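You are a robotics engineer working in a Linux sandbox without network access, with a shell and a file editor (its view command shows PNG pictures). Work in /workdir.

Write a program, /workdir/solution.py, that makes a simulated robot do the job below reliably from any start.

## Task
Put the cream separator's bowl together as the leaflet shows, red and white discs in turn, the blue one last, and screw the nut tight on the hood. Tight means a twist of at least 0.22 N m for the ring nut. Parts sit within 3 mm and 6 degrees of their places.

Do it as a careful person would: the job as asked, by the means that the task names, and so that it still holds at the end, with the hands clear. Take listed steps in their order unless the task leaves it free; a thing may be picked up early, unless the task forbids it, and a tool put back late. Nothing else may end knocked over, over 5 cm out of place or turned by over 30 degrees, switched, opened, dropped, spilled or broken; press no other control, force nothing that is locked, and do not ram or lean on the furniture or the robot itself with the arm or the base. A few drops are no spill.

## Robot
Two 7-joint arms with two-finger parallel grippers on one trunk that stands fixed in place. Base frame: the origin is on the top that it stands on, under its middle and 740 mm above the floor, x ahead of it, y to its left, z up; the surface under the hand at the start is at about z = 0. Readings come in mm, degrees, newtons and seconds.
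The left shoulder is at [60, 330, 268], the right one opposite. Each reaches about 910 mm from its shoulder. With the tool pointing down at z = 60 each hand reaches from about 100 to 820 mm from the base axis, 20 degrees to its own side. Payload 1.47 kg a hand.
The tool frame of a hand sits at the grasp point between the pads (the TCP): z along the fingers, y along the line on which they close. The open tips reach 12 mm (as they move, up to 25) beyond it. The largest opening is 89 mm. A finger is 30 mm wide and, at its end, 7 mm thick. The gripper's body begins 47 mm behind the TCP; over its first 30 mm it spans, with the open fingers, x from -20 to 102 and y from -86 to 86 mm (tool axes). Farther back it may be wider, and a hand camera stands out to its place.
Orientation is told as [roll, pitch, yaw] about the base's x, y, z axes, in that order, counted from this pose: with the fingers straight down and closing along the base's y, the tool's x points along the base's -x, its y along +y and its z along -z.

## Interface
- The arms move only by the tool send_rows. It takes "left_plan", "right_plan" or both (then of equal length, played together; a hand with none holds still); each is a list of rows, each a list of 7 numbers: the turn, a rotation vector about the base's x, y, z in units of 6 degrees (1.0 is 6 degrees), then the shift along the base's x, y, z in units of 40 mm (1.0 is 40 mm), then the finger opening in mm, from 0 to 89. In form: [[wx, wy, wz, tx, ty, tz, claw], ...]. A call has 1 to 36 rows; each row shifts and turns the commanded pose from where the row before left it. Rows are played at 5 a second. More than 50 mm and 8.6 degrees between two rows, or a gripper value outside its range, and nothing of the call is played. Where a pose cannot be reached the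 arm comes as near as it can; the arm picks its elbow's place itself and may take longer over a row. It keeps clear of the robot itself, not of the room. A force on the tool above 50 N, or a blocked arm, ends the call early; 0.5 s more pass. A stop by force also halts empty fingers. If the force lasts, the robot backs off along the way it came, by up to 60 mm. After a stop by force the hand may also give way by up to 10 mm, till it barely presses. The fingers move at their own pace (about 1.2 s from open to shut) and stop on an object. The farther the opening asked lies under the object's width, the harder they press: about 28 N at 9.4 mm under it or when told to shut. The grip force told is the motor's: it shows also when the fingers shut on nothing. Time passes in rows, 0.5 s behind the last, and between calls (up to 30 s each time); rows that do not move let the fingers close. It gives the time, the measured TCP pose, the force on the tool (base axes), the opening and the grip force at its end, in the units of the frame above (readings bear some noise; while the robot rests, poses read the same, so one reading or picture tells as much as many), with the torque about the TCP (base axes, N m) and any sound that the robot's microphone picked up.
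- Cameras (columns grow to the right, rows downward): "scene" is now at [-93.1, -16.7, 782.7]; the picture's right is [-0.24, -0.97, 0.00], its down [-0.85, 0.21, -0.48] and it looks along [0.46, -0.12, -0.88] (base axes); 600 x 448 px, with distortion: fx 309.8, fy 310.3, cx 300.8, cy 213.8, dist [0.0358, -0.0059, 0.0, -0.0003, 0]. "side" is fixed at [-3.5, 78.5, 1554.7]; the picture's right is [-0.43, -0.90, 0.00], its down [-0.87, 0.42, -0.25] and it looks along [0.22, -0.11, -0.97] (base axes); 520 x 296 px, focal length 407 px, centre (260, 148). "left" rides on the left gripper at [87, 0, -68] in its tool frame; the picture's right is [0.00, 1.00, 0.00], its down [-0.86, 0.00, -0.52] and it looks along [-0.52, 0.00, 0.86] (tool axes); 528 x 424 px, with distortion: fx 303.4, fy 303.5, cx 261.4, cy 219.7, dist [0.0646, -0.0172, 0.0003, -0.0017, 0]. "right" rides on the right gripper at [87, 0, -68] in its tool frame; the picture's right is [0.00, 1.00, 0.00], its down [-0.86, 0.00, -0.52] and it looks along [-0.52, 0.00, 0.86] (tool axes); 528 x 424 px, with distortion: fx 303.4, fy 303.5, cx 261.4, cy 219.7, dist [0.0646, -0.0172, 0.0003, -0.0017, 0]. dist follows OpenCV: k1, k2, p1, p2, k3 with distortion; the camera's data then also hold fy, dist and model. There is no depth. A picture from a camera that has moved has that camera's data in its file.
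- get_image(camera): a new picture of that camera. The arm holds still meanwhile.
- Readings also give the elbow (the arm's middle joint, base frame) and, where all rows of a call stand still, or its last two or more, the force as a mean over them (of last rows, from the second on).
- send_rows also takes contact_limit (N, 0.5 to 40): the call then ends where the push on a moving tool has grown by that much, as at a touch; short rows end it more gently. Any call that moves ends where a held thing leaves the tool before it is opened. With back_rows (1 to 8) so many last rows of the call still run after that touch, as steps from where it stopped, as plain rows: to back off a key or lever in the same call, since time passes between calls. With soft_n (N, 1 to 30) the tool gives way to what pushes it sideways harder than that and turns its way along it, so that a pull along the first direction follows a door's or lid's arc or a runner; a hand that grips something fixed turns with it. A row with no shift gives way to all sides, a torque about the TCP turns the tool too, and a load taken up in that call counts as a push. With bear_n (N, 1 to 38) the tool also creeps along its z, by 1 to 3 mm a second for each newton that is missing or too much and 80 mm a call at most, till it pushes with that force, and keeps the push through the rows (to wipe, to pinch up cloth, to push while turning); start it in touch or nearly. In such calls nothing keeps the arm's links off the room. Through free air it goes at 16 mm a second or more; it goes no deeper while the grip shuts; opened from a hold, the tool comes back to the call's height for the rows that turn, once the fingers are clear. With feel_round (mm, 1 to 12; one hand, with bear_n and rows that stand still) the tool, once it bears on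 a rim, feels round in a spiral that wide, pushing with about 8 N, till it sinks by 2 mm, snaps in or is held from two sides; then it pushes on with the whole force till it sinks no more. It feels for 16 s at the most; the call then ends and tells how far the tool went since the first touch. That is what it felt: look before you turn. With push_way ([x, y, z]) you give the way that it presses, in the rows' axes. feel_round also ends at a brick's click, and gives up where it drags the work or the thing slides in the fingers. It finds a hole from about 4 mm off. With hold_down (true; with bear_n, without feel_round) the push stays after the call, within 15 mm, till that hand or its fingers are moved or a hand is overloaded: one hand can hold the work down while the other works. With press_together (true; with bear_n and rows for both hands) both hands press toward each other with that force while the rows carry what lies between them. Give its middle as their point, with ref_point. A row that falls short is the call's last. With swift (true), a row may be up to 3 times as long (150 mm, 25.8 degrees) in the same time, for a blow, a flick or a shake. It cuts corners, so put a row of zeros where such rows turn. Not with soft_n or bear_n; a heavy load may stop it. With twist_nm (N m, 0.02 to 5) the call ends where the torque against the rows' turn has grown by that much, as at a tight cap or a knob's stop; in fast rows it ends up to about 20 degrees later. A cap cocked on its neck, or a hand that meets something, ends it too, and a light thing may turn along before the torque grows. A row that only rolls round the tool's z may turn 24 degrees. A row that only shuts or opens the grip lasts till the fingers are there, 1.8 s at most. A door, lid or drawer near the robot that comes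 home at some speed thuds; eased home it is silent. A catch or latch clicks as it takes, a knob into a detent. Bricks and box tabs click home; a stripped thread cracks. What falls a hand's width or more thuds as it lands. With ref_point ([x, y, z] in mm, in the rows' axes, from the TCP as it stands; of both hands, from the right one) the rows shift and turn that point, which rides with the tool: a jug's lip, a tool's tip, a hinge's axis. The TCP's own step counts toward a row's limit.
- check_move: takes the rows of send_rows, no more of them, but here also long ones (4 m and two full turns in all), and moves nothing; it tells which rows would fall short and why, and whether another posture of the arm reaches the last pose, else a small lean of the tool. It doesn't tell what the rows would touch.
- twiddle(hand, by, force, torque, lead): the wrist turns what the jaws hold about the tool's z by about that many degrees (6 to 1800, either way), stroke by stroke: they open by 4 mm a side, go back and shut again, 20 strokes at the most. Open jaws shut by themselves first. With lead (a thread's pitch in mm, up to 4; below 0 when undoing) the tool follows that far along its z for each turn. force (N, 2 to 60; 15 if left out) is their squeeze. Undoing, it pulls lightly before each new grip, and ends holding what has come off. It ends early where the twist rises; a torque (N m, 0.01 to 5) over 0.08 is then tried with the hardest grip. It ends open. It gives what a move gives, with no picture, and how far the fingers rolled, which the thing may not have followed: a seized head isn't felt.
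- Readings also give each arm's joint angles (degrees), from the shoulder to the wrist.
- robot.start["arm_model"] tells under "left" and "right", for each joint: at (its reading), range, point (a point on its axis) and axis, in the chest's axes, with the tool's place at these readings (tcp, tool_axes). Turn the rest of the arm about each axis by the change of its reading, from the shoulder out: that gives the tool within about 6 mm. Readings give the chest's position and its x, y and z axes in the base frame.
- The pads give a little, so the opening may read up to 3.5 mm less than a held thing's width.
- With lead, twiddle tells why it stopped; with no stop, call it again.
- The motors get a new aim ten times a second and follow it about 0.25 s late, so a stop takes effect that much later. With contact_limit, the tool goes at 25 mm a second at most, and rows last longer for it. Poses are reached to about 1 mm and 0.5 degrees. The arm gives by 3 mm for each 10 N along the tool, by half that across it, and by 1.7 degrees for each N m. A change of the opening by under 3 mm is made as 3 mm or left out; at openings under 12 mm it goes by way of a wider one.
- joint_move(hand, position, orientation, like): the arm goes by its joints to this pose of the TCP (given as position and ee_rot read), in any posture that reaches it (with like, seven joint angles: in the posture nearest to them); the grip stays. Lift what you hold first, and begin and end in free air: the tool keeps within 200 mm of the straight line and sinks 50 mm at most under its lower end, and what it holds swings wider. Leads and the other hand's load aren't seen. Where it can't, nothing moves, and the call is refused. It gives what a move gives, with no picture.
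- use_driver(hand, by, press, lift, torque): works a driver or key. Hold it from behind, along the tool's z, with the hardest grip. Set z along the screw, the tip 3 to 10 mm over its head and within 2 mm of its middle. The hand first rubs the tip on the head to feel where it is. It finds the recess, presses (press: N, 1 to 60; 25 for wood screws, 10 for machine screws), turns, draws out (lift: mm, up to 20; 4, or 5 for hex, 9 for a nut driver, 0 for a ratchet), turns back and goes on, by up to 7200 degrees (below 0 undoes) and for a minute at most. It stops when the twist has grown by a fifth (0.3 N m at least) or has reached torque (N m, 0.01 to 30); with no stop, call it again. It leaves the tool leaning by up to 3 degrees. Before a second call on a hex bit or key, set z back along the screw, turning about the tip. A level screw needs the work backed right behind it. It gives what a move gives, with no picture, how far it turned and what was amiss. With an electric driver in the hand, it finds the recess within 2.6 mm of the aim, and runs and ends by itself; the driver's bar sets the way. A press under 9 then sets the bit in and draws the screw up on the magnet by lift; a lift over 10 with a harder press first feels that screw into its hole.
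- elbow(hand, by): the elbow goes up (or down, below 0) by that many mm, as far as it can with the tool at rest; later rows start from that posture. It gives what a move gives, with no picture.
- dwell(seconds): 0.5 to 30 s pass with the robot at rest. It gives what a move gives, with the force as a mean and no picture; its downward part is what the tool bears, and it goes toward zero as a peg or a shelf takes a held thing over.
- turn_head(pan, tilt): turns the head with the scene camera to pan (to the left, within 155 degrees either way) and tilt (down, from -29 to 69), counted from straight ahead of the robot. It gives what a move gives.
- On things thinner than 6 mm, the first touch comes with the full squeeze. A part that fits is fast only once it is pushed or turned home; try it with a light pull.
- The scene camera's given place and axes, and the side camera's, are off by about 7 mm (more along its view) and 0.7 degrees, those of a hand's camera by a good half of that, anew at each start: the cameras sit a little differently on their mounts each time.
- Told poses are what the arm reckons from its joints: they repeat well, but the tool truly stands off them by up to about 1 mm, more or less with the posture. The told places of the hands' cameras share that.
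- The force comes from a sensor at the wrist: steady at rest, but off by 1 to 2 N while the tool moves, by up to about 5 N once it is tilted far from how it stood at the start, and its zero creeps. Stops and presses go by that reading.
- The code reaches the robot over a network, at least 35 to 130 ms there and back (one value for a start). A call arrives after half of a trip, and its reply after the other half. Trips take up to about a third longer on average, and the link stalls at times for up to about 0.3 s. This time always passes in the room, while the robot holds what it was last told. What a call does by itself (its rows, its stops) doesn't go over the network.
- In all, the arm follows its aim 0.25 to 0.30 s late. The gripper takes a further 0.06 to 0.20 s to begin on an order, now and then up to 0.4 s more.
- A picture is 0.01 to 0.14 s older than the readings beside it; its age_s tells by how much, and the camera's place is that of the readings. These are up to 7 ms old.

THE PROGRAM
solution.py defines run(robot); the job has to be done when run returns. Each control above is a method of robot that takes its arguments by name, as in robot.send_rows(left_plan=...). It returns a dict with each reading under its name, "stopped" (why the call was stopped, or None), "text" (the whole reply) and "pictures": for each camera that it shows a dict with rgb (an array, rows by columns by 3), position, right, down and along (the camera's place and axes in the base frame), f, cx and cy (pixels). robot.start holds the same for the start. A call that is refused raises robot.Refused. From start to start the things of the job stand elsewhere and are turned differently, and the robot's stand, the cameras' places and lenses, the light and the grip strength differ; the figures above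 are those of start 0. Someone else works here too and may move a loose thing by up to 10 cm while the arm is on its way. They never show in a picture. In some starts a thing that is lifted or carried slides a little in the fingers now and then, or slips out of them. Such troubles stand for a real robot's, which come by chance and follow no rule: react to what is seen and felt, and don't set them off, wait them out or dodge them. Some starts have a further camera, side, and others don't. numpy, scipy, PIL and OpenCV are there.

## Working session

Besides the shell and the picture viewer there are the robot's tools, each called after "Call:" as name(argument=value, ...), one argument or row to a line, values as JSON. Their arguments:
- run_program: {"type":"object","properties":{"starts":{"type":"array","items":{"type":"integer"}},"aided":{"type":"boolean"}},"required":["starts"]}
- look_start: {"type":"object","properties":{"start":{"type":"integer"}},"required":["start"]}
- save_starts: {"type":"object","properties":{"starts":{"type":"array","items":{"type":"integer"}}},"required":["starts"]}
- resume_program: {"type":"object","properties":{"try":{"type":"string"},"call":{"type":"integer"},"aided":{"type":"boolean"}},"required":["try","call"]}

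Start 0 reads:
time_s: 0.0
left_position: [388.1, 50.2, 302.7]
left_ee_rot: [0.1, 0.1, 0.0]
left_ft_force: [0.0, 0.0, 0.0]
left_ft_torque: [0.0, 0.0, 0.0]
left_grip_width: 88.7
left_gripper_force: 0.1
left_joint angles: [37.8, -9.3, 2.4, 114.6, 0.4, 74.7, -139.9]
left_elbow: [62.1, 325.1, 566.2]
right_position: [309.4, -239.1, 420.9]
right_ee_rot: [-0.1, 0.1, 0.0]
right_ft_force: [0.0, 0.0, 0.0]
right_ft_torque: [0.0, 0.0, 0.0]
right_grip_width: 88.7
right_gripper_force: 0.1
right_joint angles: [63.1, -42.7, -23.1, 116.4, -15.9, 103.5, -138.0]
right_elbow: [4.0, -485.1, 515.9]
chest position: [-0.1, 0.1, 268.0]
chest axes: [[1.0, -0.0004, 0.0], [0.0004, 1.0, 0.0], [0.0, 0.0, 1.0]]
head pan, tilt: [-14.0, 61.4]
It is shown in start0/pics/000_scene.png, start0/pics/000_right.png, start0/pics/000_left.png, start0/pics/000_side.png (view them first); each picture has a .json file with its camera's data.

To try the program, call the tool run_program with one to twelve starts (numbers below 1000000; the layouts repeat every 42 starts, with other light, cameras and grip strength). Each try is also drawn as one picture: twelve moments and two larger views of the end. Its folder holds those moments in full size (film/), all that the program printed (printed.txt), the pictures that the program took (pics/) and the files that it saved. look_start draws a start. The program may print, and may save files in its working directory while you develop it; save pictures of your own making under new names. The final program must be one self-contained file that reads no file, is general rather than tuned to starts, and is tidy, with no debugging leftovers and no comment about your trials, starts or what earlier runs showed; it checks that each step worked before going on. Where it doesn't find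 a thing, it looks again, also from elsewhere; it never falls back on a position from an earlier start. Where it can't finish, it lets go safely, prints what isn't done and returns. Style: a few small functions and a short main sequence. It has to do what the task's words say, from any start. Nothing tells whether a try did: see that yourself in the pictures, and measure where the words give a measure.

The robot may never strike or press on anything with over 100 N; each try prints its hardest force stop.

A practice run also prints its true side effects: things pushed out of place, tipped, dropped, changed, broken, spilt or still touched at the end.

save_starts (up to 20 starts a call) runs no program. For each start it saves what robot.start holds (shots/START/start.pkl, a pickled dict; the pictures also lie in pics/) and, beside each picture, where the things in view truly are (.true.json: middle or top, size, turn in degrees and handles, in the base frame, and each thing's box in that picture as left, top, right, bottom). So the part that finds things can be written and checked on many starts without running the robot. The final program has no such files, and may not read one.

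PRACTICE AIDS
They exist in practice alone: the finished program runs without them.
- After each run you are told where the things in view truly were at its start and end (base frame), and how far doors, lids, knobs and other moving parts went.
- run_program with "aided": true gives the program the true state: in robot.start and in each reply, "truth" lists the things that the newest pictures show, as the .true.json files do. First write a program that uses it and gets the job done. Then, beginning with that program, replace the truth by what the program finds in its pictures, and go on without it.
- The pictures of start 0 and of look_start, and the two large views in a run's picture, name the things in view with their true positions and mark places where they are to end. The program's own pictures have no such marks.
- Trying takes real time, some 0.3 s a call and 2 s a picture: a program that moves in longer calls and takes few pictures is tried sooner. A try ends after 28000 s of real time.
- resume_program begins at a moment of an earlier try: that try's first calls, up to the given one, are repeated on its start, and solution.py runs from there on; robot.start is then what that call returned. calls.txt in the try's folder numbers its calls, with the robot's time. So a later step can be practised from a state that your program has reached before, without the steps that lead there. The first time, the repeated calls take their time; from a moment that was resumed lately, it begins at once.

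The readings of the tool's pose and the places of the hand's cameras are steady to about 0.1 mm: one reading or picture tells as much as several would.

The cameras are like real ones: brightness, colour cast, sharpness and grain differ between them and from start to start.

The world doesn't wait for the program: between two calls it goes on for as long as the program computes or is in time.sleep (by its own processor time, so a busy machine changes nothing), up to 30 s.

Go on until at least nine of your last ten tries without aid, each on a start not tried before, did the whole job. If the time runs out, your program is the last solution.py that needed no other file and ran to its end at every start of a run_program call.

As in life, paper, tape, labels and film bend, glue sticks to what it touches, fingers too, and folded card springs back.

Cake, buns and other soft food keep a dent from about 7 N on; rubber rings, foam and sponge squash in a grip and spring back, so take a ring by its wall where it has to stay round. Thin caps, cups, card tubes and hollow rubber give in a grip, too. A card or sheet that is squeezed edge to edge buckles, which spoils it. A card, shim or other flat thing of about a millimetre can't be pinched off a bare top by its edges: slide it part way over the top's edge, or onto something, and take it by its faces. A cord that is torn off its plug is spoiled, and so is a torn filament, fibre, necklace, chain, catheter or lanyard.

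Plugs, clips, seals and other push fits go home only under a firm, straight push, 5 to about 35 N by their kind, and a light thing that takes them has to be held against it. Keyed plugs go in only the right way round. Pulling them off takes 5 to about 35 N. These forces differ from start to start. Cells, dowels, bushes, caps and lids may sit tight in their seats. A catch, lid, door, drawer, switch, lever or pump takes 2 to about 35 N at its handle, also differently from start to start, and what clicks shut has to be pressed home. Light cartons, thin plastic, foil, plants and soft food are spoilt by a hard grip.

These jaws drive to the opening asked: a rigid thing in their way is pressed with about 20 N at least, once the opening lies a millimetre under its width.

```bash
cd /workdir; ls -laR . | head -50; cat start0/pics/*.json; nproc; free -g; python3 -c "import cv2, scipy, numpy; print(cv2.__version__, scipy.__version__, numpy.__version__)"
```

```text
.:
total 16
drwxr-xr-x  4 agent agent 4096 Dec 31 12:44 .
drwxr-xr-x 22 root  root  4096 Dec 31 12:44 ..
drwxr-xr-x  2 agent agent 4096 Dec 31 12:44 pics
drwxr-xr-x  3 agent agent 4096 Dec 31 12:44 start0

./pics:
total 8
drwxr-xr-x 2 agent agent 4096 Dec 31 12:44 .
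drwxr-xr-x 4 agent agent 4096 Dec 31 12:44 ..

./start0:
total 12
drwxr-xr-x 3 agent agent 4096 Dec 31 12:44 .
drwxr-xr-x 4 agent agent 4096 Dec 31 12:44 ..
drwxr-xr-x 2 agent agent 4096 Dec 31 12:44 pics

./start0/pics:
total 1356
drwxr-xr-x 2 agent agent   4096 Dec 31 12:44 .
drwxr-xr-x 3 agent agent   4096 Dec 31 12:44 ..
-rw-r--r-- 1 agent agent    270 Jan  1  1970 000_left.json
-rw-r--r-- 1 agent agent 343581 Jan  1  1970 000_left.png
-rw-r--r-- 1 agent agent    274 Jan  1  1970 000_right.json
-rw-r--r-- 1 agent agent 321676 Jan  1  1970 000_right.png
-rw-r--r-- 1 agent agent    272 Jan  1  1970 000_scene.json
-rw-r--r-- 1 agent agent 395914 Jan  1  1970 000_scene.png
-rw-r--r-- 1 agent agent    192 Jan  1  1970 000_side.json
-rw-r--r-- 1 agent agent 298422 Jan  1  1970 000_side.png
{"position": [301.3, 50.8, 370.6], "right": [0.0011, 1.0, 0.0018], "down": [0.8569, -0.0019, 0.5155], "along": [0.5155, 0.0009, -0.8569], "f": 303.4, "cx": 261.4, "cy": 219.7, "fy": 303.5, "dist": [0.0646, -0.0172, 0.0003, -0.0017, 0], "model": "radial", "age_s": 0.096}{"position": [222.9, -239.0, 489.5], "right": [0.0002, 1.0, -0.0002], "down": [0.8571, -0.0001, 0.5152], "along": [0.5152, -0.0002, -0.8571], "f": 303.4, "cx": 261.4, "cy": 219.7, "fy": 303.5, "dist": [0.0646, -0.0172, 0.0003, -0.0017, 0], "model": "radial", "age_s": 0.106}{"position": [-93.1, -16.7, 782.7], "right": [-0.2429, -0.9701, 0.0], "down": [-0.8516, 0.2133, -0.4788], "along": [0.4644, -0.1163, -0.8779], "f": 309.8, "cx": 300.8, "cy": 213.8, "fy": 310.3, "dist": [0.0358, -0.0059, 0.0, -0.0003, 0], "model": "radial", "age_s": 0.083}{"position": [-3.5, 78.5, 1554.7], "right": [-0.4317, -0.902, 0.0], "down": [-0.8742, 0.4184, -0.2466], "along": [0.2225, -0.1065, -0.9691], "f": 406.6, "cx": 260.0, "cy": 148.0, "age_s":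 0.1}2
               total        used        free      shared  buff/cache   available
Mem:               3           0           3           0           0           3
Swap:              0           0           0
4.12.0 1.16.1 2.3.5
```

View /workdir/start0/pics/000_scene.png

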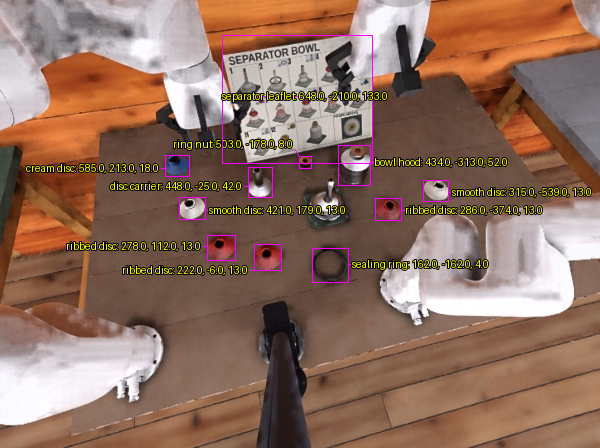

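View /workdir/start0/pics/000_right.png

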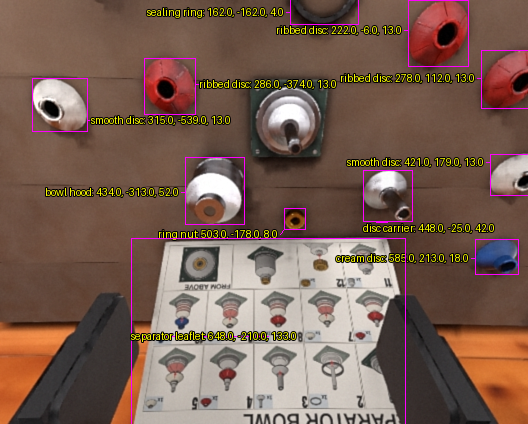

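View /workdir/start0/pics/000_left.png

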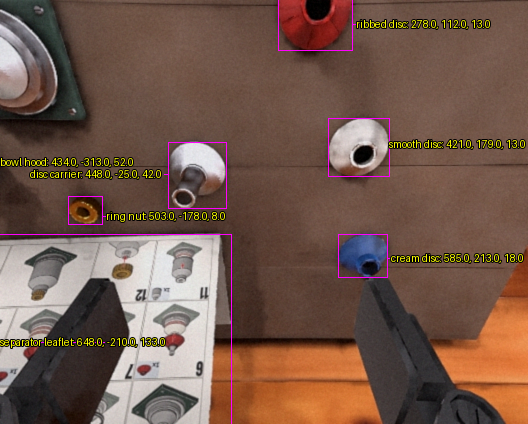

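View /workdir/start0/pics/000_side.png

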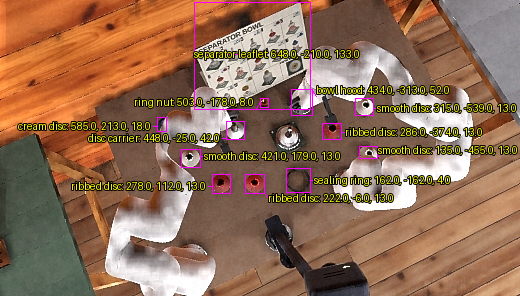

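Call:
save_starts(
  starts=[0,1,2,3,4,5,6,7,8,9,10,11,12,13,14,15,16,17,18,19],
)

```text
shots/0: start.pkl, pics/000_scene.true.json, pics/000_right.true.json, pics/000_left.true.json, pics/000_side.true.json
shots/1: start.pkl, pics/000_scene.true.json, pics/000_right.true.json, pics/000_left.true.json, pics/000_side.true.json
shots/2: start.pkl, pics/000_scene.true.json, pics/000_right.true.json, pics/000_left.true.json, pics/000_side.true.json
shots/3: start.pkl, pics/000_scene.true.json, pics/000_right.true.json, pics/000_left.true.json, pics/000_side.true.json
shots/4: start.pkl, pics/000_scene.true.json, pics/000_right.true.json, pics/000_left.true.json, pics/000_side.true.json
shots/5: start.pkl, pics/000_scene.true.json, pics/000_right.true.json, pics/000_left.true.json, pics/000_side.true.json
shots/6: start.pkl, pics/000_scene.true.json, pics/000_right.true.json, pics/000_left.true.json, pics/000_side.true.json
shots/7: start.pkl, pics/000_scene.true.json, pics/000_right.true.json, pics/000_left.true.json, pics/000_side.true.json
shots/8: start.pkl, pics/000_scene.true.json, pics/000_right.true.json, pics/000_left.true.json, pics/000_side.true.json
shots/9: start.pkl, pics/000_scene.true.json, pics/000_right.true.json, pics/000_left.true.json, pics/000_side.true.json
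shots/10: start.pkl, pics/000_scene.true.json, pics/000_right.true.json, pics/000_left.true.json, pics/000_side.true.json
shots/11: start.pkl, pics/000_scene.true.json, pics/000_right.true.json, pics/000_left.true.json, pics/000_side.true.json
shots/12: start.pkl, pics/000_scene.true.json, pics/000_right.true.json, pics/000_left.true.json, pics/000_side.true.json
shots/13: start.pkl, pics/000_scene.true.json, pics/000_right.true.json, pics/000_left.true.json, pics/000_side.true.json
shots/14: start.pkl, pics/000_scene.true.json, pics/000_right.true.json, pics/000_left.true.json, pics/000_side.true.json
shots/15: start.pkl, pics/000_scene.true.json, pics/000_right.true.json, pics/000_left.true.json, pics/000_side.true.json
shots/16: start.pkl, pics/000_scene.true.json, pics/000_right.true.json, pics/000_left.true.json, pics/000_side.true.json
shots/17: start.pkl, pics/000_scene.true.json, pics/000_right.true.json, pics/000_left.true.json, pics/000_side.true.json
shots/18: start.pkl, pics/000_scene.true.json, pics/000_right.true.json, pics/000_left.true.json, pics/000_side.true.json
shots/19: start.pkl, pics/000_scene.true.json, pics/000_right.true.json, pics/000_left.true.json, pics/000_side.true.json
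```

```bash
cd /workdir; ls shots shots/0 shots/0/pics; cat shots/0/pics/000_side.true.json; python3 -c "
import pickle
s=pickle.load(open('shots/0/start.pkl','rb'))
for k,v in s.items():
    if k=='pictures':
        for c,p in v.items(): print(c,{a:(b if a!='rgb' else b.shape) for a,b in p.items()})
    else: print(k,repr(v))
"
```

```text
shots:
0
1
10
11
12
13
14
15
16
17
18
19
2
3
4
5
6
7
8
9

shots/0:
pics
start.pkl

shots/0/pics:
000_left.json
000_left.png
000_left.true.json
000_right.json
000_right.png
000_right.true.json
000_scene.json
000_scene.png
000_scene.true.json
000_side.json
000_side.png
000_side.true.json
{"time_s": 0.0, "things": [{"name": "sealing ring", "centre": [162.0, -162.0, 4.0], "size": [93.0, 93.0, 8.0], "yaw": -108.0, "tilt": 0, "foot_top_z": [0.0, 8.0], "box": [286, 168, 310, 192]}, {"name": "disc carrier", "centre": [448.0, -25.0, 42.0], "size": [74.0, 70.0, 84.0], "yaw": -82.0, "tilt": 0, "foot_top_z": [0.0, 84.0], "box": [226, 121, 244, 139]}, {"name": "ribbed disc", "centre": [222.0, -6.0, 13.0], "size": [74.0, 70.0, 26.0], "yaw": -114.0, "tilt": 0, "foot_top_z": [0.0, 26.0], "box": [245, 174, 264, 193]}, {"name": "smooth disc", "centre": [135.0, -455.0, 13.0], "size": [74.0, 70.0, 26.0], "yaw": 30.0, "tilt": 0, "foot_top_z": [0.0, 26.0], "box": [359, 146, 377, 158]}, {"name": "ribbed disc", "centre": [286.0, -374.0, 13.0], "size": [74.0, 70.0, 26.0], "yaw": 72.0, "tilt": 0, "foot_top_z": [0.0, 26.0], "box": [322, 123, 341, 139]}, {"name": "smooth disc", "centre": [421.0, 179.0, 13.0], "size": [74.0, 70.0, 26.0], "yaw": 148.0, "tilt": 0, "foot_top_z": [0.0, 26.0], "box": [181, 149, 200, 167]}, {"name": "ribbed disc", "centre": [278.0, 112.0, 13.0], "size": [74.0, 70.0, 26.0], "yaw": -128.0, "tilt": 0, "foot_top_z": [0.0, 26.0], "box":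 [212, 174, 230, 193]}, {"name": "smooth disc", "centre": [315.0, -539.0, 13.0], "size": [74.0, 70.0, 26.0], "yaw": -64.0, "tilt": 0, "foot_top_z": [0.0, 26.0], "box": [355, 98, 373, 115]}, {"name": "cream disc", "centre": [585.0, 213.0, 18.0], "size": [74.0, 70.0, 35.0], "yaw": -146.0, "tilt": 0, "foot_top_z": [0.0, 35.0], "box": [157, 117, 166, 131]}, {"name": "bowl hood", "centre": [434.0, -313.0, 52.0], "size": [88.0, 88.0, 104.0], "yaw": 82.0, "tilt": 0, "foot_top_z": [0.0, 104.0], "box": [291, 89, 312, 115]}, {"name": "ring nut", "centre": [503.0, -178.0, 8.0], "size": [36.0, 34.0, 16.0], "yaw": 122.0, "tilt": 0, "foot_top_z": [0.0, 16.0], "box": [260, 98, 268, 107]}, {"name": "separator leaflet", "centre": [648.0, -210.0, 133.0], "size": [420.0, 193.0, 265.0], "yaw": -88.0, "tilt": 0, "foot_top_z": [0.0, 265.0], "box": [194, 2, 310, 109]}]}stopped None
text 'time_s: 0.0\nleft_position: [388.1, 50.2, 302.7]\nleft_ee_rot: [0.1, 0.1, 0.0]\nleft_ft_force: [0.0, 0.0, 0.0]\nleft_ft_torque: [0.0, 0.0, 0.0]\nleft_grip_width: 88.7\nleft_gripper_force: 0.1\nleft_joint angles: [37.8, -9.3, 2.4, 114.6, 0.4, 74.7, -139.9]\nleft_elbow: [62.1, 325.1, 566.2]\nright_position: [309.4, -239.1, 420.9]\nright_ee_rot: [-0.1, 0.1, 0.0]\nright_ft_force: [0.0, 0.0, 0.0]\nright_ft_torque: [0.0, 0.0, 0.0]\nright_grip_width: 88.7\nright_gripper_force: 0.1\nright_joint angles: [63.1, -42.7, -23.1, 116.4, -15.9, 103.5, -138.0]\nright_elbow: [4.0, -485.1, 515.9]\nchest position: [-0.1, 0.1, 268.0]\nchest axes: [[1.0, -0.0004, 0.0], [0.0004, 1.0, 0.0], [0.0, 0.0, 1.0]]\nhead pan, tilt: [-14.0, 61.4]'
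time_s 0.0
left_position [388.1, 50.2, 302.7]
left_ee_rot [0.1, 0.1, 0.0]
left_ft_force [0.0, 0.0, 0.0]
left_ft_torque [0.0, 0.0, 0.0]
left_grip_width 88.7
left_gripper_force 0.1
left_joint angles [37.8, -9.3, 2.4, 114.6, 0.4, 74.7, -139.9]
left_elbow [62.1, 325.1, 566.2]
right_position [309.4, -239.1, 420.9]
right_ee_rot [-0.1, 0.1, 0.0]
right_ft_force [0.0, 0.0, 0.0]
right_ft_torque [0.0, 0.0, 0.0]
right_grip_width 88.7
right_gripper_force 0.1
right_joint angles [63.1, -42.7, -23.1, 116.4, -15.9, 103.5, -138.0]
right_elbow [4.0, -485.1, 515.9]
chest position [-0.1, 0.1, 268.0]
chest axes [[1.0, -0.0004, 0.0], [0.0004, 1.0, 0.0], [0.0, 0.0, 1.0]]
head pan, tilt [-14.0, 61.4]
scene {'position': array([-93.1, -16.7, 782.7]), 'right': array([-0.2429, -0.9701,  0.    ]), 'down': array([-0.8516,  0.2133, -0.4788]), 'along': array([ 0.4644, -0.1163, -0.8779]), 'f': 309.8, 'cx': 300.8, 'cy': 213.8, 'fy': 310.3, 'dist': array([ 0.0358, -0.0059,  0.    , -0.0003,  0.    ]), 'model': 'radial', 'age_s': 0.083, 'rgb': (448, 600, 3)}
right {'position': array([ 222.9, -239. ,  489.5]), 'right': array([ 2.e-04,  1.e+00, -2.e-04]), 'down': array([ 8.571e-01, -1.000e-04,  5.152e-01]), 'along': array([ 5.152e-01, -2.000e-04, -8.571e-01]), 'f': 303.4, 'cx': 261.4, 'cy': 219.7, 'fy': 303.5, 'dist': array([ 0.0646, -0.0172,  0.0003, -0.0017,  0.    ]), 'model': 'radial', 'age_s': 0.106, 'rgb': (424, 528, 3)}
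left {'position': array([301.3,  50.8, 370.6]), 'right': array([0.0011, 1.    , 0.0018]), 'down': array([ 0.8569, -0.0019,  0.5155]), 'along': array([ 0.5155,  0.0009, -0.8569]), 'f': 303.4, 'cx': 261.4, 'cy': 219.7, 'fy': 303.5, 'dist': array([ 0.0646, -0.0172,  0.0003, -0.0017,  0.    ]), 'model': 'radial', 'age_s': 0.096, 'rgb': (424, 528, 3)}
side {'position': array([  -3.5,   78.5, 1554.7]), 'right': array([-0.4317, -0.902 ,  0.    ]), 'down': array([-0.8742,  0.4184, -0.2466]), 'along': array([ 0.2225, -0.1065, -0.9691]), 'f': 406.6, 'cx': 260.0, 'cy': 148.0, 'age_s': 0.1, 'rgb': (296, 520, 3)}
arm_model {'left': {'at': [37.82, -9.27, 2.44, 114.62, 0.4, 74.72, -139.9], 'range': [[-175.0, 175.0], [-116.0, 118.0], [-175.0, 175.0], [-3.0, 181.0], [-175.0, 175.0], [-95.0, 178.0], [-175.0, 175.0]], 'point': [[60.0, 330.0, 0.0], [60.0, 330.0, 0.0], [22.7, 358.9, 289.2], [62.2, 325.4, 297.7], [330.2, 99.0, 281.7], [330.2, 99.0, 281.7], [388.2, 50.1, 184.6]], 'axis': [[0.0, 0.0, -1.0], [0.6132, 0.79, 0.0], [0.1273, -0.0988, -0.9869], [0.6457, 0.7635, 0.0068], [-0.7375, 0.6213, 0.2648], [0.6443, 0.7648, 0.0], [0.001, -0.0009, 1.0]], 'slides': [False, False, False, False, False, False, False], 'tcp': [388.0, 50.3, 34.8], 'tool_axes': [[-1.0, 0.0002, 0.001], [0.0002, 1.0, 0.0009], [-0.001, 0.0009, -1.0]]}, 'right': {'at': [63.15, -42.73, -23.08, 116.44, -15.85, 103.51, -138.03], 'range': [[-175.0, 175.0], [-116.0, 118.0], [-175.0, 175.0], [-3.0, 181.0], [-175.0, 175.0], [-95.0, 178.0], [-175.0, 175.0]], 'point': [[60.0, -330.0, 0.0], [60.0, -330.0, 0.0], [-29.8, -507.4, 215.3], [4.6, -485.0, 248.0], [253.5, -289.4, 400.0], [253.5, -289.4, 400.0], [309.9, -238.6, 302.8]], 'axis': [[0.0, 0.0, 1.0], [-0.8922, 0.4517, 0.0], [-0.3065, -0.6053, 0.7346], [-0.6907, 0.6724, 0.2659], [0.7229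, 0.6509, 0.2318], [-0.6692, 0.7431, 0.0002], [-0.0014, -0.001, -1.0]], 'slides': [False, False, False, False, False, False, False], 'tcp': [309.6, -238.8, 153.0], 'tool_axes': [[-1.0, -0.0007, 0.0014], [-0.0007, 1.0, -0.001], [-0.0014, -0.001, -1.0]]}}
```

Call:
save_starts(
  starts=[20,21,22,23,24,25,26,27,28,29],
)

```text
shots/20: start.pkl, pics/000_scene.true.json, pics/000_right.true.json, pics/000_left.true.json, pics/000_side.true.json
shots/21: start.pkl, pics/000_scene.true.json, pics/000_right.true.json, pics/000_left.true.json, pics/000_side.true.json
shots/22: start.pkl, pics/000_scene.true.json, pics/000_right.true.json, pics/000_left.true.json, pics/000_side.true.json
shots/23: start.pkl, pics/000_scene.true.json, pics/000_right.true.json, pics/000_left.true.json, pics/000_side.true.json
shots/24: start.pkl, pics/000_scene.true.json, pics/000_right.true.json, pics/000_left.true.json, pics/000_side.true.json
shots/25: start.pkl, pics/000_scene.true.json, pics/000_right.true.json, pics/000_left.true.json, pics/000_side.true.json
shots/26: start.pkl, pics/000_scene.true.json, pics/000_right.true.json, pics/000_left.true.json, pics/000_side.true.json
shots/27: start.pkl, pics/000_scene.true.json, pics/000_right.true.json, pics/000_left.true.json, pics/000_side.true.json
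shots/28: start.pkl, pics/000_scene.true.json, pics/000_right.true.json, pics/000_left.true.json, pics/000_side.true.json
shots/29: start.pkl, pics/000_scene.true.json, pics/000_right.true.json, pics/000_left.true.json, pics/000_side.true.json
```

```bash
cd /workdir; mkdir -p dev; cat > dev/tr.py <<'E'
import json,glob,pickle
def truth(s):
    d={}
    for f in glob.glob(f'/workdir/shots/{s}/pics/*.true.json'):
        j=json.load(open(f))
        for t in j['things']:
            d[(t['name'],tuple(t.get('centre',t.get('top'))))]=t
    return list(d.values())
if __name__=='__main__':
  for s in range(30):
    T=truth(s); st=pickle.load(open(f'/workdir/shots/{s}/start.pkl','rb'))
    print(s,list(st['pictures']),st['left_position'],st['right_position'],st['head pan, tilt'],st['chest position'])
    print('   ',' '.join(f"{t['name'].split()[0][:4]}{t['name'].split()[-1][0]}({t['centre'][0]:.0f},{t['centre'][1]:.0f})" for t in sorted(T,key=lambda t:t['name'])))
  import collections
  c=collections.Counter()
  for s in range(30):
    for t in truth(s): c[(t['name'],tuple(t['size']),t['tilt'],tuple(t['foot_top_z']))]+=1
  for k in sorted(c): print(k,c[k])
E
python3 dev/tr.py
python3 -c "
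from PIL import Image
W=Image.new('RGB',(1800,1344))
for i,s in enumerate(range(1,10)):
    W.paste(Image.open(f'shots/{s}/pics/000_scene.png'),(i%3*600,i//3*448))
W.save('dev/m.png')"
```

```text
0 ['scene', 'right', 'left', 'side'] [388.1, 50.2, 302.7] [309.4, -239.1, 420.9] [-14.0, 61.4] [-0.1, 0.1, 268.0]
    bowlh(434,-313) cread(585,213) discc(448,-25) ribbd(222,-6) ribbd(286,-374) ribbd(278,112) ringn(503,-178) sealr(162,-162) sepal(648,-210) smood(135,-455) smood(421,179) smood(315,-539)
1 ['scene', 'right', 'left', 'side'] [371.7, 275.9, 362.1] [387.4, -54.6, 332.0] [-11.5, 62.1] [0.0, -0.0, 268.0]
    bowlh(278,-466) cread(455,361) discc(350,20) ribbd(312,177) ribbd(451,15) ribbd(292,319) ringn(99,-178) sealr(205,17) sepal(643,-90) smood(465,-314) smood(556,266) smood(286,-259)
2 ['scene', 'right', 'left', 'side'] [366.4, 138.0, 410.2] [350.8, -174.2, 408.3] [-3.8, 66.4] [-0.0, 0.1, 267.9]
    bowlh(346,-205) cread(367,289) discc(365,96) ribbd(255,147) ribbd(417,-333) ribbd(136,174) ringn(321,-363) sealr(145,-4) sepal(578,-94) smood(212,-174) smood(501,253) smood(44,-167)
3 ['scene', 'right', 'left', 'side'] [433.0, 506.0, 359.5] [391.9, 15.0, 375.7] [14.8, 62.6] [-0.1, 0.0, 268.1]
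    bowlh(387,-96) cread(391,388) discc(249,-84) ribbd(443,506) ribbd(366,-269) ribbd(235,364) ringn(158,-217) sealr(141,94) sepal(578,78) smood(389,51) smood(270,513) smood(270,-229)
4 ['scene', 'right', 'left', 'side'] [389.3, 40.5, 303.0] [432.0, -450.5, 388.8] [-11.3, 63.6] [0.1, -0.0, 268.0]
    bowlh(551,-208) cread(247,172) discc(428,-79) ribbd(198,-19) ribbd(695,-243) ribbd(56,106) ringn(372,-316) sealr(140,-230) sepal(571,43) smood(449,-356) smood(102,-76) smood(781,-446)
5 ['scene', 'right', 'left', 'side'] [344.5, 185.9, 405.9] [365.7, -138.4, 338.8] [-10.4, 57.7] [-0.2, 0.1, 268.0]
    bowlh(547,-352) cread(476,280) discc(467,-78) ribbd(196,-48) ribbd(281,-287) ribbd(347,252) ringn(416,-186) sealr(233,78) sepal(645,-46) smood(220,-457) smood(385,44) smood(381,-435)
6 ['scene', 'right', 'left', 'side'] [289.0, 415.4, 403.3] [462.0, 28.9, 326.2] [7.5, 57.8] [-0.1, -0.0, 268.2]
    bowlh(401,-220) cread(678,406) discc(434,229) ribbd(209,401) ribbd(248,-337) ribbd(305,523) ringn(442,70) sealr(203,257) sepal(646,56) smood(404,-100) smood(450,365) smood(537,-232)
7 ['scene', 'right', 'left', 'side'] [317.6, 38.7, 372.3] [334.6, -319.7, 395.6] [-25.9, 59.1] [0.1, -0.0, 268.1]
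    bowlh(426,-75) cread(466,166) discc(210,-182) ribbd(140,-28) ribbd(493,-507) ribbd(203,144) ringn(359,-359) sealr(270,-55) smood(218,-315) smood(328,85) smood(357,-670)
8 ['scene', 'right', 'left', 'side'] [461.7, 31.6, 384.8] [338.2, -316.2, 408.7] [-19.7, 60.4] [0.1, -0.0, 268.0]
    bowlh(333,-642) cread(406,101) discc(474,-183) ribbd(216,151) ribbd(502,-528) ribbd(398,-56) ringn(429,-356) sealr(163,-126) sepal(649,-221) smood(331,-428) smood(436,304) smood(219,-286)
9 ['scene', 'right', 'left', 'side'] [378.3, 100.3, 398.1] [336.8, -199.0, 423.0] [-15.9, 62.5] [-0.2, 0.0, 268.1]
    bowlh(419,-391) cread(527,61) discc(377,-48) ribbd(365,105) ribbd(452,-255) ribbd(492,222) ringn(227,-253) sealr(239,158) sepal(633,-221) smood(225,-470) smood(113,-82) smood(501,-649)
10 ['scene', 'right', 'left', 'side'] [448.4, 471.3, 349.7] [391.4, -1.3, 422.3] [4.6, 61.6] [-0.0, -0.0, 267.9]
    bowlh(257,-242) cread(504,402) discc(485,96) ribbd(367,297) ribbd(487,-307) ribbd(352,457) ringn(310,154) sealr(183,-49) sepal(655,-14) smood(388,-454) smood(491,208) smood(442,-107)
11 ['scene', 'right', 'left', 'side'] [391.5, -0.4, 419.0] [298.4, -253.9, 431.0] [-16.8, 62.9] [-0.0, 0.2, 267.8]
    bowlh(405,-223) cread(318,75) discc(397,-43) ribbd(108,145) ribbd(508,-510) ribbd(423,270) ringn(185,-433) sealr(102,-171) sepal(575,-40) smood(233,-289) smood(276,-34) smood(355,-609)
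12 ['scene', 'right', 'left', 'side'] [455.7, 79.8, 398.8] [372.5, -274.7, 342.9] [-12.4, 61.5] [0.1, 0.2, 268.2]
    bowlh(467,-299) cread(309,187) discc(317,-48) ribbd(128,-62) ribbd(697,-276) ribbd(277,68) ringn(342,-326) sealr(194,-184) sepal(557,33) smood(549,-464) smood(124,187) smood(828,-452)
13 ['scene', 'right', 'left', 'side'] [376.0, 460.9, 401.5] [318.8, 27.9, 388.0] [10.4, 63.6] [-0.1, 0.1, 268.2]
    bowlh(442,-390) cread(200,576) discc(460,111) ribbd(335,290) ribbd(318,-227) ribbd(460,555) ringn(333,-63) sealr(221,186) sepal(623,3) smood(154,-232) smood(407,409) smood(167,-107)
14 ['scene', 'right', 'left', 'side'] [461.9, -22.8, 357.2] [373.5, -506.1, 427.4] [-10.3, 64.6] [-0.1, 0.0, 268.1]
    bowlh(571,-345) cread(106,-92) discc(470,-141) ribbd(201,128) ribbd(445,-510) ribbd(7,157) ringn(352,-35) sealr(279,-296) sepal(579,17) smood(429,-312) smood(284,-121) smood(745,-439)
15 ['scene', 'right', 'left', 'side'] [316.6, -47.6, 382.2] [308.0, -435.6, 402.8] [-21.8, 58.1] [0.0, -0.0, 268.0]
    bowlh(351,-522) cread(202,-77) discc(438,-210) ribbd(310,23) ribbd(411,-410) ribbd(451,-79) ringn(422,-316) sealr(175,-277) smood(219,-479) smood(447,75) smood(512,-606)
16 ['scene', 'right', 'left', 'side'] [382.4, 86.3, 394.2] [356.6, -161.9, 379.6] [-8.0, 62.7] [-0.1, 0.0, 268.0]
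    bowlh(219,-432) cread(475,266) discc(410,7) ribbd(117,150) ribbd(547,-496) ribbd(364,175) ringn(247,-164) sealr(157,-8) sepal(626,-18) smood(396,-262) smood(359,351) smood(524,-307)
17 ['scene', 'right', 'left', 'side'] [352.0, 170.0, 328.9] [363.3, -146.1, 411.8] [-3.6, 61.9] [-0.1, 0.1, 268.1]
    bowlh(184,-273) cread(412,382) discc(444,25) ribbd(204,-57) ribbd(372,-423) ribbd(404,196) ringn(310,-3) sealr(280,138) sepal(633,-196) smood(186,-395) smood(440,-162) smood(346,-277)
18 ['scene', 'right', 'left', 'side'] [428.5, 477.7, 414.4] [317.4, 45.5, 393.3] [6.5, 62.1] [-0.0, -0.0, 268.0]
    bowlh(357,229) cread(418,391) discc(571,501) ribbd(269,352) ribbd(412,-188) ribbd(273,493) ringn(320,-98) sealr(130,116) smood(194,-138) smood(431,24) smood(194,-278)
19 ['scene', 'right', 'left', 'side'] [382.0, 83.7, 355.7] [322.2, -223.2, 384.0] [-16.9, 63.0] [0.1, -0.0, 268.1]
    bowlh(358,-283) cread(454,297) discc(400,-30) ribbd(285,13) ribbd(256,-446) ribbd(264,161) ringn(421,-135) sealr(161,-87) sepal(589,-248) smood(209,-299) smood(511,115) smood(260,-609)
20 ['scene', 'right', 'left', 'side'] [390.8, 15.4, 419.8] [352.3, -300.3, 327.0] [-11.6, 62.7] [0.1, 0.1, 268.0]
    bowlh(448,-510) cread(470,67) discc(427,-41) ribbd(219,101) ribbd(210,-386) ribbd(359,137) ringn(450,-382) sealr(139,-177) sepal(625,-189) smood(452,-240) smood(575,205) smood(337,-321)
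21 ['scene', 'right', 'left', 'side'] [385.1, 497.9, 341.1] [391.0, 15.2, 372.6] [16.4, 59.4] [-0.1, -0.2, 267.9]
    bowlh(468,57) cread(376,241) discc(520,475) ribbd(296,366) ribbd(189,-79) ribbd(278,522) ringn(330,-9) sealr(224,212) sepal(652,139) smood(300,-212) smood(416,381) smood(405,-234)
22 ['scene', 'right', 'left', 'side'] [388.0, 52.2, 303.0] [380.3, -264.0, 323.2] [-17.6, 58.6] [0.0, 0.1, 267.9]
    bowlh(389,-346) cread(531,74) discc(459,-225) ribbd(271,120) ribbd(472,-503) ribbd(598,238) ringn(251,-396) sealr(251,-57) sepal(624,-200) smood(342,228) smood(387,-647)
23 ['scene', 'right', 'left', 'side'] [318.5, 32.6, 391.9] [349.2, -303.2, 327.0] [-13.7, 61.0] [0.1, 0.0, 267.9]
    bowlh(559,-193) cread(377,149) discc(302,-57) ribbd(68,-154) ribbd(749,-334) ribbd(91,102) ringn(473,-267) sealr(261,-261) smood(386,-499) smood(477,-115) smood(553,-567)
24 ['scene', 'right', 'left', 'side'] [358.6, 156.1, 359.5] [381.0, -92.7, 364.9] [-6.6, 64.7] [0.0, 0.0, 268.2]
    bowlh(379,-524) cread(408,396) discc(144,181) ribbd(470,197) ribbd(351,-390) ribbd(266,353) ringn(263,-252) sealr(121,-102) sepal(495,-91) smood(177,-279) smood(259,103) smood(231,-399)
25 ['scene', 'right', 'left', 'side'] [387.9, 522.1, 394.8] [390.2, 33.6, 329.7] [10.8, 57.8] [0.1, -0.1, 268.1]
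    bowlh(305,-170) cread(543,546) discc(265,351) ribbd(222,486) ribbd(442,-277) ribbd(299,629) ringn(368,-82) sealr(291,227) sepal(641,-7) smood(424,-7) smood(601,284) smood(261,-383)
26 ['scene', 'right', 'left', 'side'] [381.5, 88.0, 362.4] [357.2, -293.9, 386.3] [-23.1, 62.5] [0.0, 0.2, 268.0]
    bowlh(180,-624) cread(244,146) discc(374,49) ribbd(504,139) ribbd(394,-502) ribbd(385,225) ringn(484,-250) sealr(296,-95) sepal(654,-211) smood(242,-402) smood(452,-145) smood(346,-628)
27 ['scene', 'right', 'left', 'side'] [352.0, 171.1, 376.8] [343.8, -187.5, 383.2] [-12.7, 62.1] [0.0, 0.2, 268.2]
    bowlh(419,-300) cread(528,202) discc(458,-171) ribbd(289,115) ribbd(111,-186) ribbd(348,282) ringn(311,-292) sealr(271,-47) sepal(659,-180) smood(424,-517) smood(403,29) smood(281,-453)
28 ['scene', 'right', 'left', 'side'] [332.5, 207.4, 385.8] [380.6, -93.4, 326.4] [-10.8, 62.7] [-0.2, -0.1, 268.0]
    bowlh(413,-445) cread(521,345) discc(353,56) ribbd(392,180) ribbd(238,-234) ribbd(175,153) ringn(395,-218) sealr(166,16) sepal(616,-180) smood(166,-399) smood(597,163) smood(283,-557)
29 ['scene', 'right', 'left', 'side'] [372.1, 275.9, 392.6] [374.6, -116.7, 405.7] [2.4, 62.5] [-0.1, -0.2, 267.9]
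    bowlh(444,-139) cread(454,414) discc(466,97) ribbd(297,149) ribbd(468,-365) ribbd(282,458) ringn(342,-275) sealr(165,63) sepal(638,54) smood(258,-263) smood(409,303) smood(198,-452)
('bowl hood', (88.0, 88.0, 104.0), 0, (0.0, 104.0)) 30
('cream disc', (74.0, 70.0, 35.0), 0, (0.0, 35.0)) 30
('disc carrier', (74.0, 70.0, 84.0), 0, (0.0, 84.0)) 30
('ribbed disc', (74.0, 70.0, 26.0), 0, (0.0, 26.0)) 90
('ring nut', (36.0, 34.0, 16.0), 0, (0.0, 16.0)) 30
('sealing ring', (93.0, 93.0, 8.0), 0, (0.0, 8.0)) 30
('separator leaflet', (420.0, 193.0, 265.0), 0, (0.0, 265.0)) 26
('smooth disc', (74.0, 70.0, 26.0), 0, (0.0, 26.0)) 89
```

View /workdir/dev/m.png

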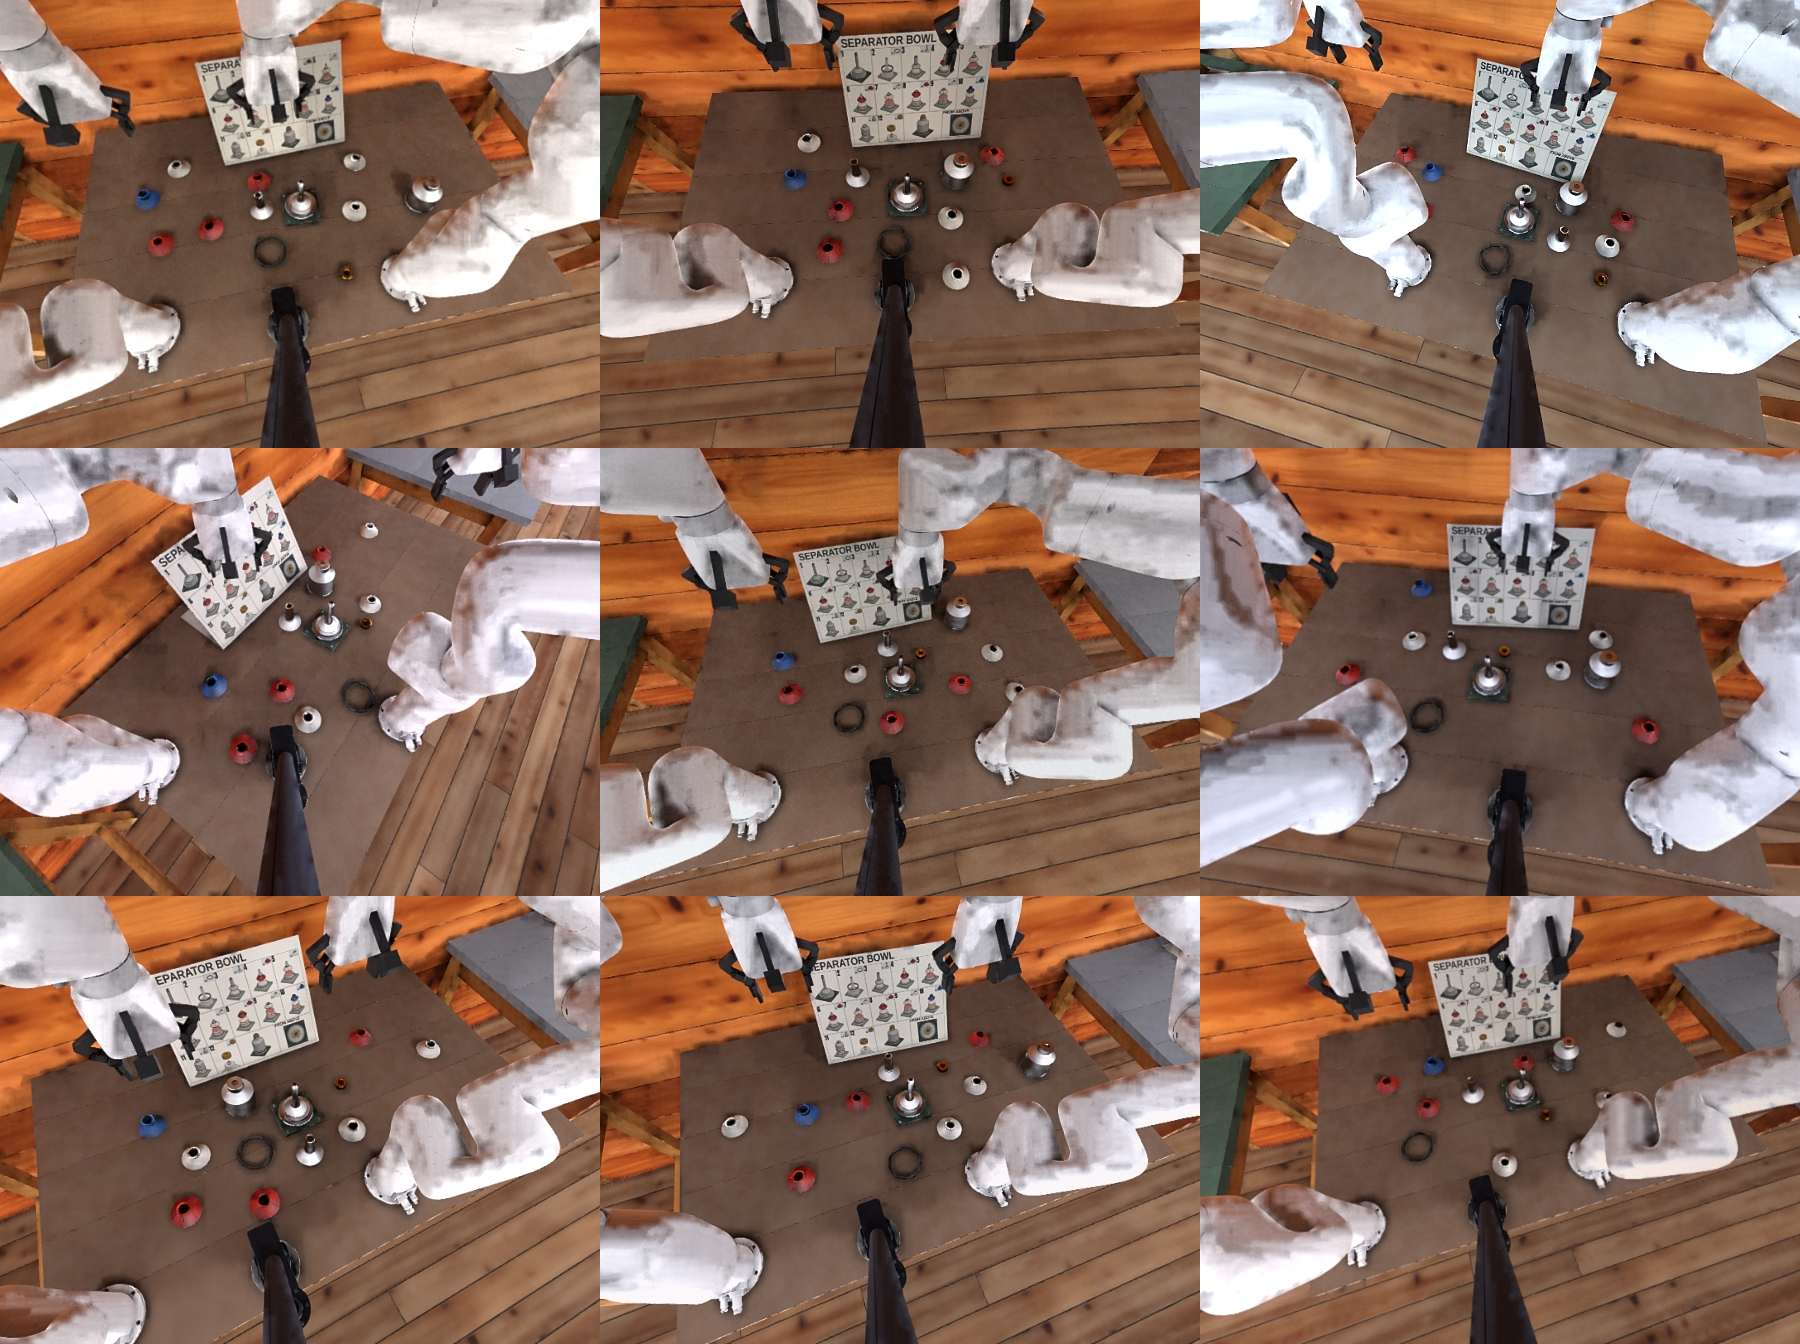

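```bash
cd /workdir; cat > dev/lib.py <<'E'
import numpy as np, cv2, pickle
from scipy.spatial.transform import Rotation as Rot
DOWN = np.diag([-1.0, 1.0, -1.0])
def rot(roll=0,pitch=0,yaw=0): return Rot.from_euler('xyz',[roll,pitch,yaw],degrees=True)
class Arm:
    def __init__(s, robot, hand):
        s.r=robot; s.h=hand; s.st=robot.start; s.claw=min(89,s.st[hand+'_grip_width'])
        if s.st[hand+'_gripper_force']>5: s.claw=max(0,s.claw-10)
    @property
    def p(s): return np.array(s.st[s.h+'_position'],float)
    @property
    def R(s): return rot(*s.st[s.h+'_ee_rot'])
    def rows(s,p,R,claw=None,mm=45,deg=8):
        if claw is not None: s.claw=claw
        d=np.array(p,float)-s.p; w=(R*s.R.inv()).as_rotvec(degrees=True)
        n=int(max(1,np.ceil(np.linalg.norm(d)/mm),np.ceil(np.linalg.norm(w)/deg)))
        return [[*(w/n/6),*(d/n/40),s.claw]]*n
    def send(s,rows,**k):
        for i in range(0,len(rows),36):
            s.st=s.r.send_rows(**{s.h+'_plan':[[float(x) for x in r] for r in rows[i:i+36]]},**k)
            if s.st['stopped']: print('STOP',s.st['stopped']); break
        return s.st
    def go(s,p,R=None,claw=None,mm=45,deg=8,**k):
        return s.send(s.rows(p,s.R if R is None else R,claw,mm,deg),**k)
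    def grip(s,c):
        s.claw=c; return s.send([[0,0,0,0,0,0,c]])
    def show(s,t=''):
        h=s.h; print(t,'t',s.st['time_s'],s.st[h+'_position'],s.st[h+'_ee_rot'],'F',s.st[h+'_ft_force'],'T',s.st[h+'_ft_torque'],'w',s.st[h+'_grip_width'],s.st[h+'_gripper_force'],s.st['stopped'])
    def pic(s,name,cam=None):
        cam=cam or s.h
        r=s.r.get_image(camera=cam); p=r['pictures'][cam]
        pickle.dump(r,open(name+'.pkl','wb'))
        return p
    def aim(s,target,dist,R):
        M=R.as_matrix()@DOWN
        along=M@np.array([-0.515,0,0.857]); c=np.array(target,float)-along*dist
        return c-M@np.array([87,0,-68.])
E
cat > dev/e1.py <<'E'
def run(robot):
    print(robot.start.get('truth'))
    L=Arm(robot,'left'); R=Arm(robot,'right')
    L.go([300,350,350],rot())
    print(L.st['text']); print(L.st.keys(), L.st['pictures'].keys())
    Q=rot(0,-25,0)
    for i,(y,z,d) in enumerate([(-210,133,330),(-100,190,190),(-210,190,190),(-320,190,190),(-320,90,190),(-210,90,190),(-100,90,190)]):
        x=552+z*0.55
        R.go(R.aim([x,y,z],d,Q),Q); R.show('leaf'); R.pic(f'leaf{i}')
    R.go([380,-200,300],rot())
    Q=rot(0,31,0)
    for n,t,d in [('base',(325,-195,30),270),('carrier',(448,-25,40),230),('hood',(434,-313,60),240),('red',(286,-374,15),230),('white',(315,-539,15),190),('ring',(162,-162,5),220),('red2',(222,-6,15),190)]:
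        p=R.aim(t,d,Q)
        R.go([*R.p[:2],max(R.p[2],220)]); R.go([*p[:2],max(p[2],220)],Q); R.go(p,Q); R.show(n); R.pic(n)
E
cat dev/lib.py dev/e1.py > solution.py
```

```text
(no output)
```

Call:
run_program(
  starts=[0],
  aided=true,
)

```text
start 0: the program ran to its end; ended at 45 s after 44 calls; force stops 0; side effects: none; picture: runs/003_start0/film.png
truly, at the start (base frame, mm): sealing ring middle [162.0, -162.0, 4.0], turned -108.0 degrees; disc carrier middle [448.0, -25.0, 42.0], turned -82.0 degrees; ribbed disc middle [222.0, -6.0, 13.0], turned -114.0 degrees; smooth disc middle [135.0, -455.0, 13.0], turned 30.0 degrees; ribbed disc middle [286.0, -374.0, 13.0], turned 72.0 degrees; smooth disc middle [421.0, 179.0, 13.0], turned 148.0 degrees; ribbed disc middle [278.0, 112.0, 13.0], turned -128.0 degrees; smooth disc middle [315.0, -539.0, 13.0], turned -64.0 degrees; cream disc middle [585.0, 213.0, 18.0], turned -146.0 degrees; bowl hood middle [434.0, -313.0, 52.0], turned 82.0 degrees; ring nut middle [503.0, -178.0, 8.0], turned 122.0 degrees; separator leaflet middle [648.0, -210.0, 133.0], turned -88.0 degrees
truly, at the end (base frame, mm): sealing ring middle [162.0, -162.0, 4.0], turned -108.0 degrees; disc carrier middle [448.0, -25.0, 42.0], turned -82.0 degrees; ribbed disc middle [222.0, -6.0, 13.0], turned -114.0 degrees; smooth disc middle [135.0, -455.0, 13.0], turned 30.0 degrees; ribbed disc middle [286.0, -374.0, 13.0], turned 72.0 degrees; smooth disc middle [421.0, 179.0, 13.0], turned 148.0 degrees; ribbed disc middle [278.0, 112.0, 13.0], turned -128.0 degrees; smooth disc middle [315.0, -539.0, 13.0], turned -64.0 degrees; cream disc middle [585.0, 213.0, 18.0], turned -146.0 degrees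; bowl hood middle [434.0, -313.0, 52.0], turned 82.0 degrees; ring nut middle [503.0, -178.0, 8.0], turned 122.0 degrees; separator leaflet middle [648.0, -210.0, 133.0], turned -88.0 degrees
-99.0, 451.1, 489.0]
right_position: [309.4, -239.2, 420.8]
right_ee_rot: [0.0, 0.1, 0.0]
right_ft_force: [-0.1, 0.0, 0.0]
right_ft_torque: [0.0, -0.01, 0.0]
right_grip_width: 88.7
right_gripper_force: 0.2
right_joint angles: [63.1, -42.8, -23.1, 116.5, -15.9, 103.5, -138.0]
right_elbow: [4.0, -485.1, 515.9]
left joints allow a turn about the tool's z of: [90.0, -360.0]
chest position: [-0.1, 0.1, 268.0]
chest axes: [[1.0, 0.0, 0.0], [0.0, 1.0, 0.0], [0.0, 0.0, 1.0]]
head pan, tilt: [-14.0, 61.4]
dict_keys(['stopped', 'text', 'time_s', 'left_position', 'left_ee_rot', 'left_ft_force', 'left_ft_torque', 'left_grip_width', 'left_gripper_force', 'left_joint angles', 'left_elbow', 'right_position', 'right_ee_rot', 'right_ft_force', 'right_ft_torque', 'right_grip_width', 'right_gripper_force', 'right_joint angles', 'right_elbow', "left joints allow a turn about the tool's z of", 'chest position', 'chest axes', 'head pan, tilt', 'truth', 'pictures']) dict_keys([])
leaf t 3.9 [459.4, -209.3, 292.4] [-0.1, -24.8, -0.1] F [0.0, 0.1, 0.1] T [0.0, -0.01, 0.0] w 88.7 0.1 None
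leaf t 5.8 [606.7, -100.9, 271.3] [0.1, -25.1, 0.2] F [0.0, 0.0, 0.0] T [0.01, 0.0, -0.01] w 88.7 0.0 None
leaf t 7.2 [606.1, -209.2, 271.8] [0.2, -25.2, 0.0] F [0.0, 0.0, 0.2] T [0.0, 0.02, 0.0] w 88.7 0.0 None
leaf t 8.5 [607.3, -320.5, 271.1] [0.2, -25.1, 0.0] F [0.1, -0.1, 0.0] T [0.01, 0.02, 0.0] w 88.7 0.1 None
leaf t 10.1 [550.9, -319.4, 171.7] [-0.5, -24.9, 0.1] F [0.1, -0.3, 0.2] T [0.03, 0.02, 0.02] w 88.7 0.2 None
leaf t 11.4 [552.1, -209.5, 171.2] [0.0, -25.0, -0.3] F [0.1, -0.1, 0.1] T [0.01, 0.01, 0.01] w 88.7 0.1 None
leaf t 12.8 [551.5, -100.5, 171.0] [0.0, -24.9, 0.1] F [0.2, -0.2, 0.0] T [0.03, 0.02, 0.02] w 88.7 0.0 None
base t 18.0 [363.8, -195.6, 196.9] [-0.2, 31.0, -0.2] F [-0.4, 0.2, -0.5] T [-0.02, 0.0, 0.02] w 88.7 0.0 None
carrier t 21.6 [486.6, -26.1, 166.9] [0.2, 30.8, 0.2] F [0.0, -0.1, -0.2] T [0.0, 0.01, 0.0] w 88.7 0.1 None
hood t 27.2 [473.5, -314.4, 198.3] [-0.1, 31.1, -0.1] F [-0.2, 0.1, -0.5] T [-0.01, 0.01, 0.0] w 88.7 0.0 None
red t 31.1 [326.4, -373.6, 142.5] [0.4, 31.5, 0.3] F [-0.2, 0.0, -0.3] T [0.01, -0.01, 0.0] w 88.7 0.0 None
white t 34.9 [354.8, -538.9, 101.6] [-0.2, 31.2, 0.3] F [-0.3, 0.0, -0.2] T [0.01, -0.02, -0.01] w 88.7 0.1 None
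ring t 40.7 [201.8, -161.9, 121.7] [0.1, 31.0, -0.2] F [-0.1, -0.2, -0.2] T [0.02, 0.0, 0.0] w 88.7 0.1 None
red2 t 44.8 [261.3, -5.8, 101.4] [-0.1, 31.4, -0.3] F [-0.1, -0.2, -0.6] T [0.02, 0.03, -0.02] w 88.7 0.0 None
```

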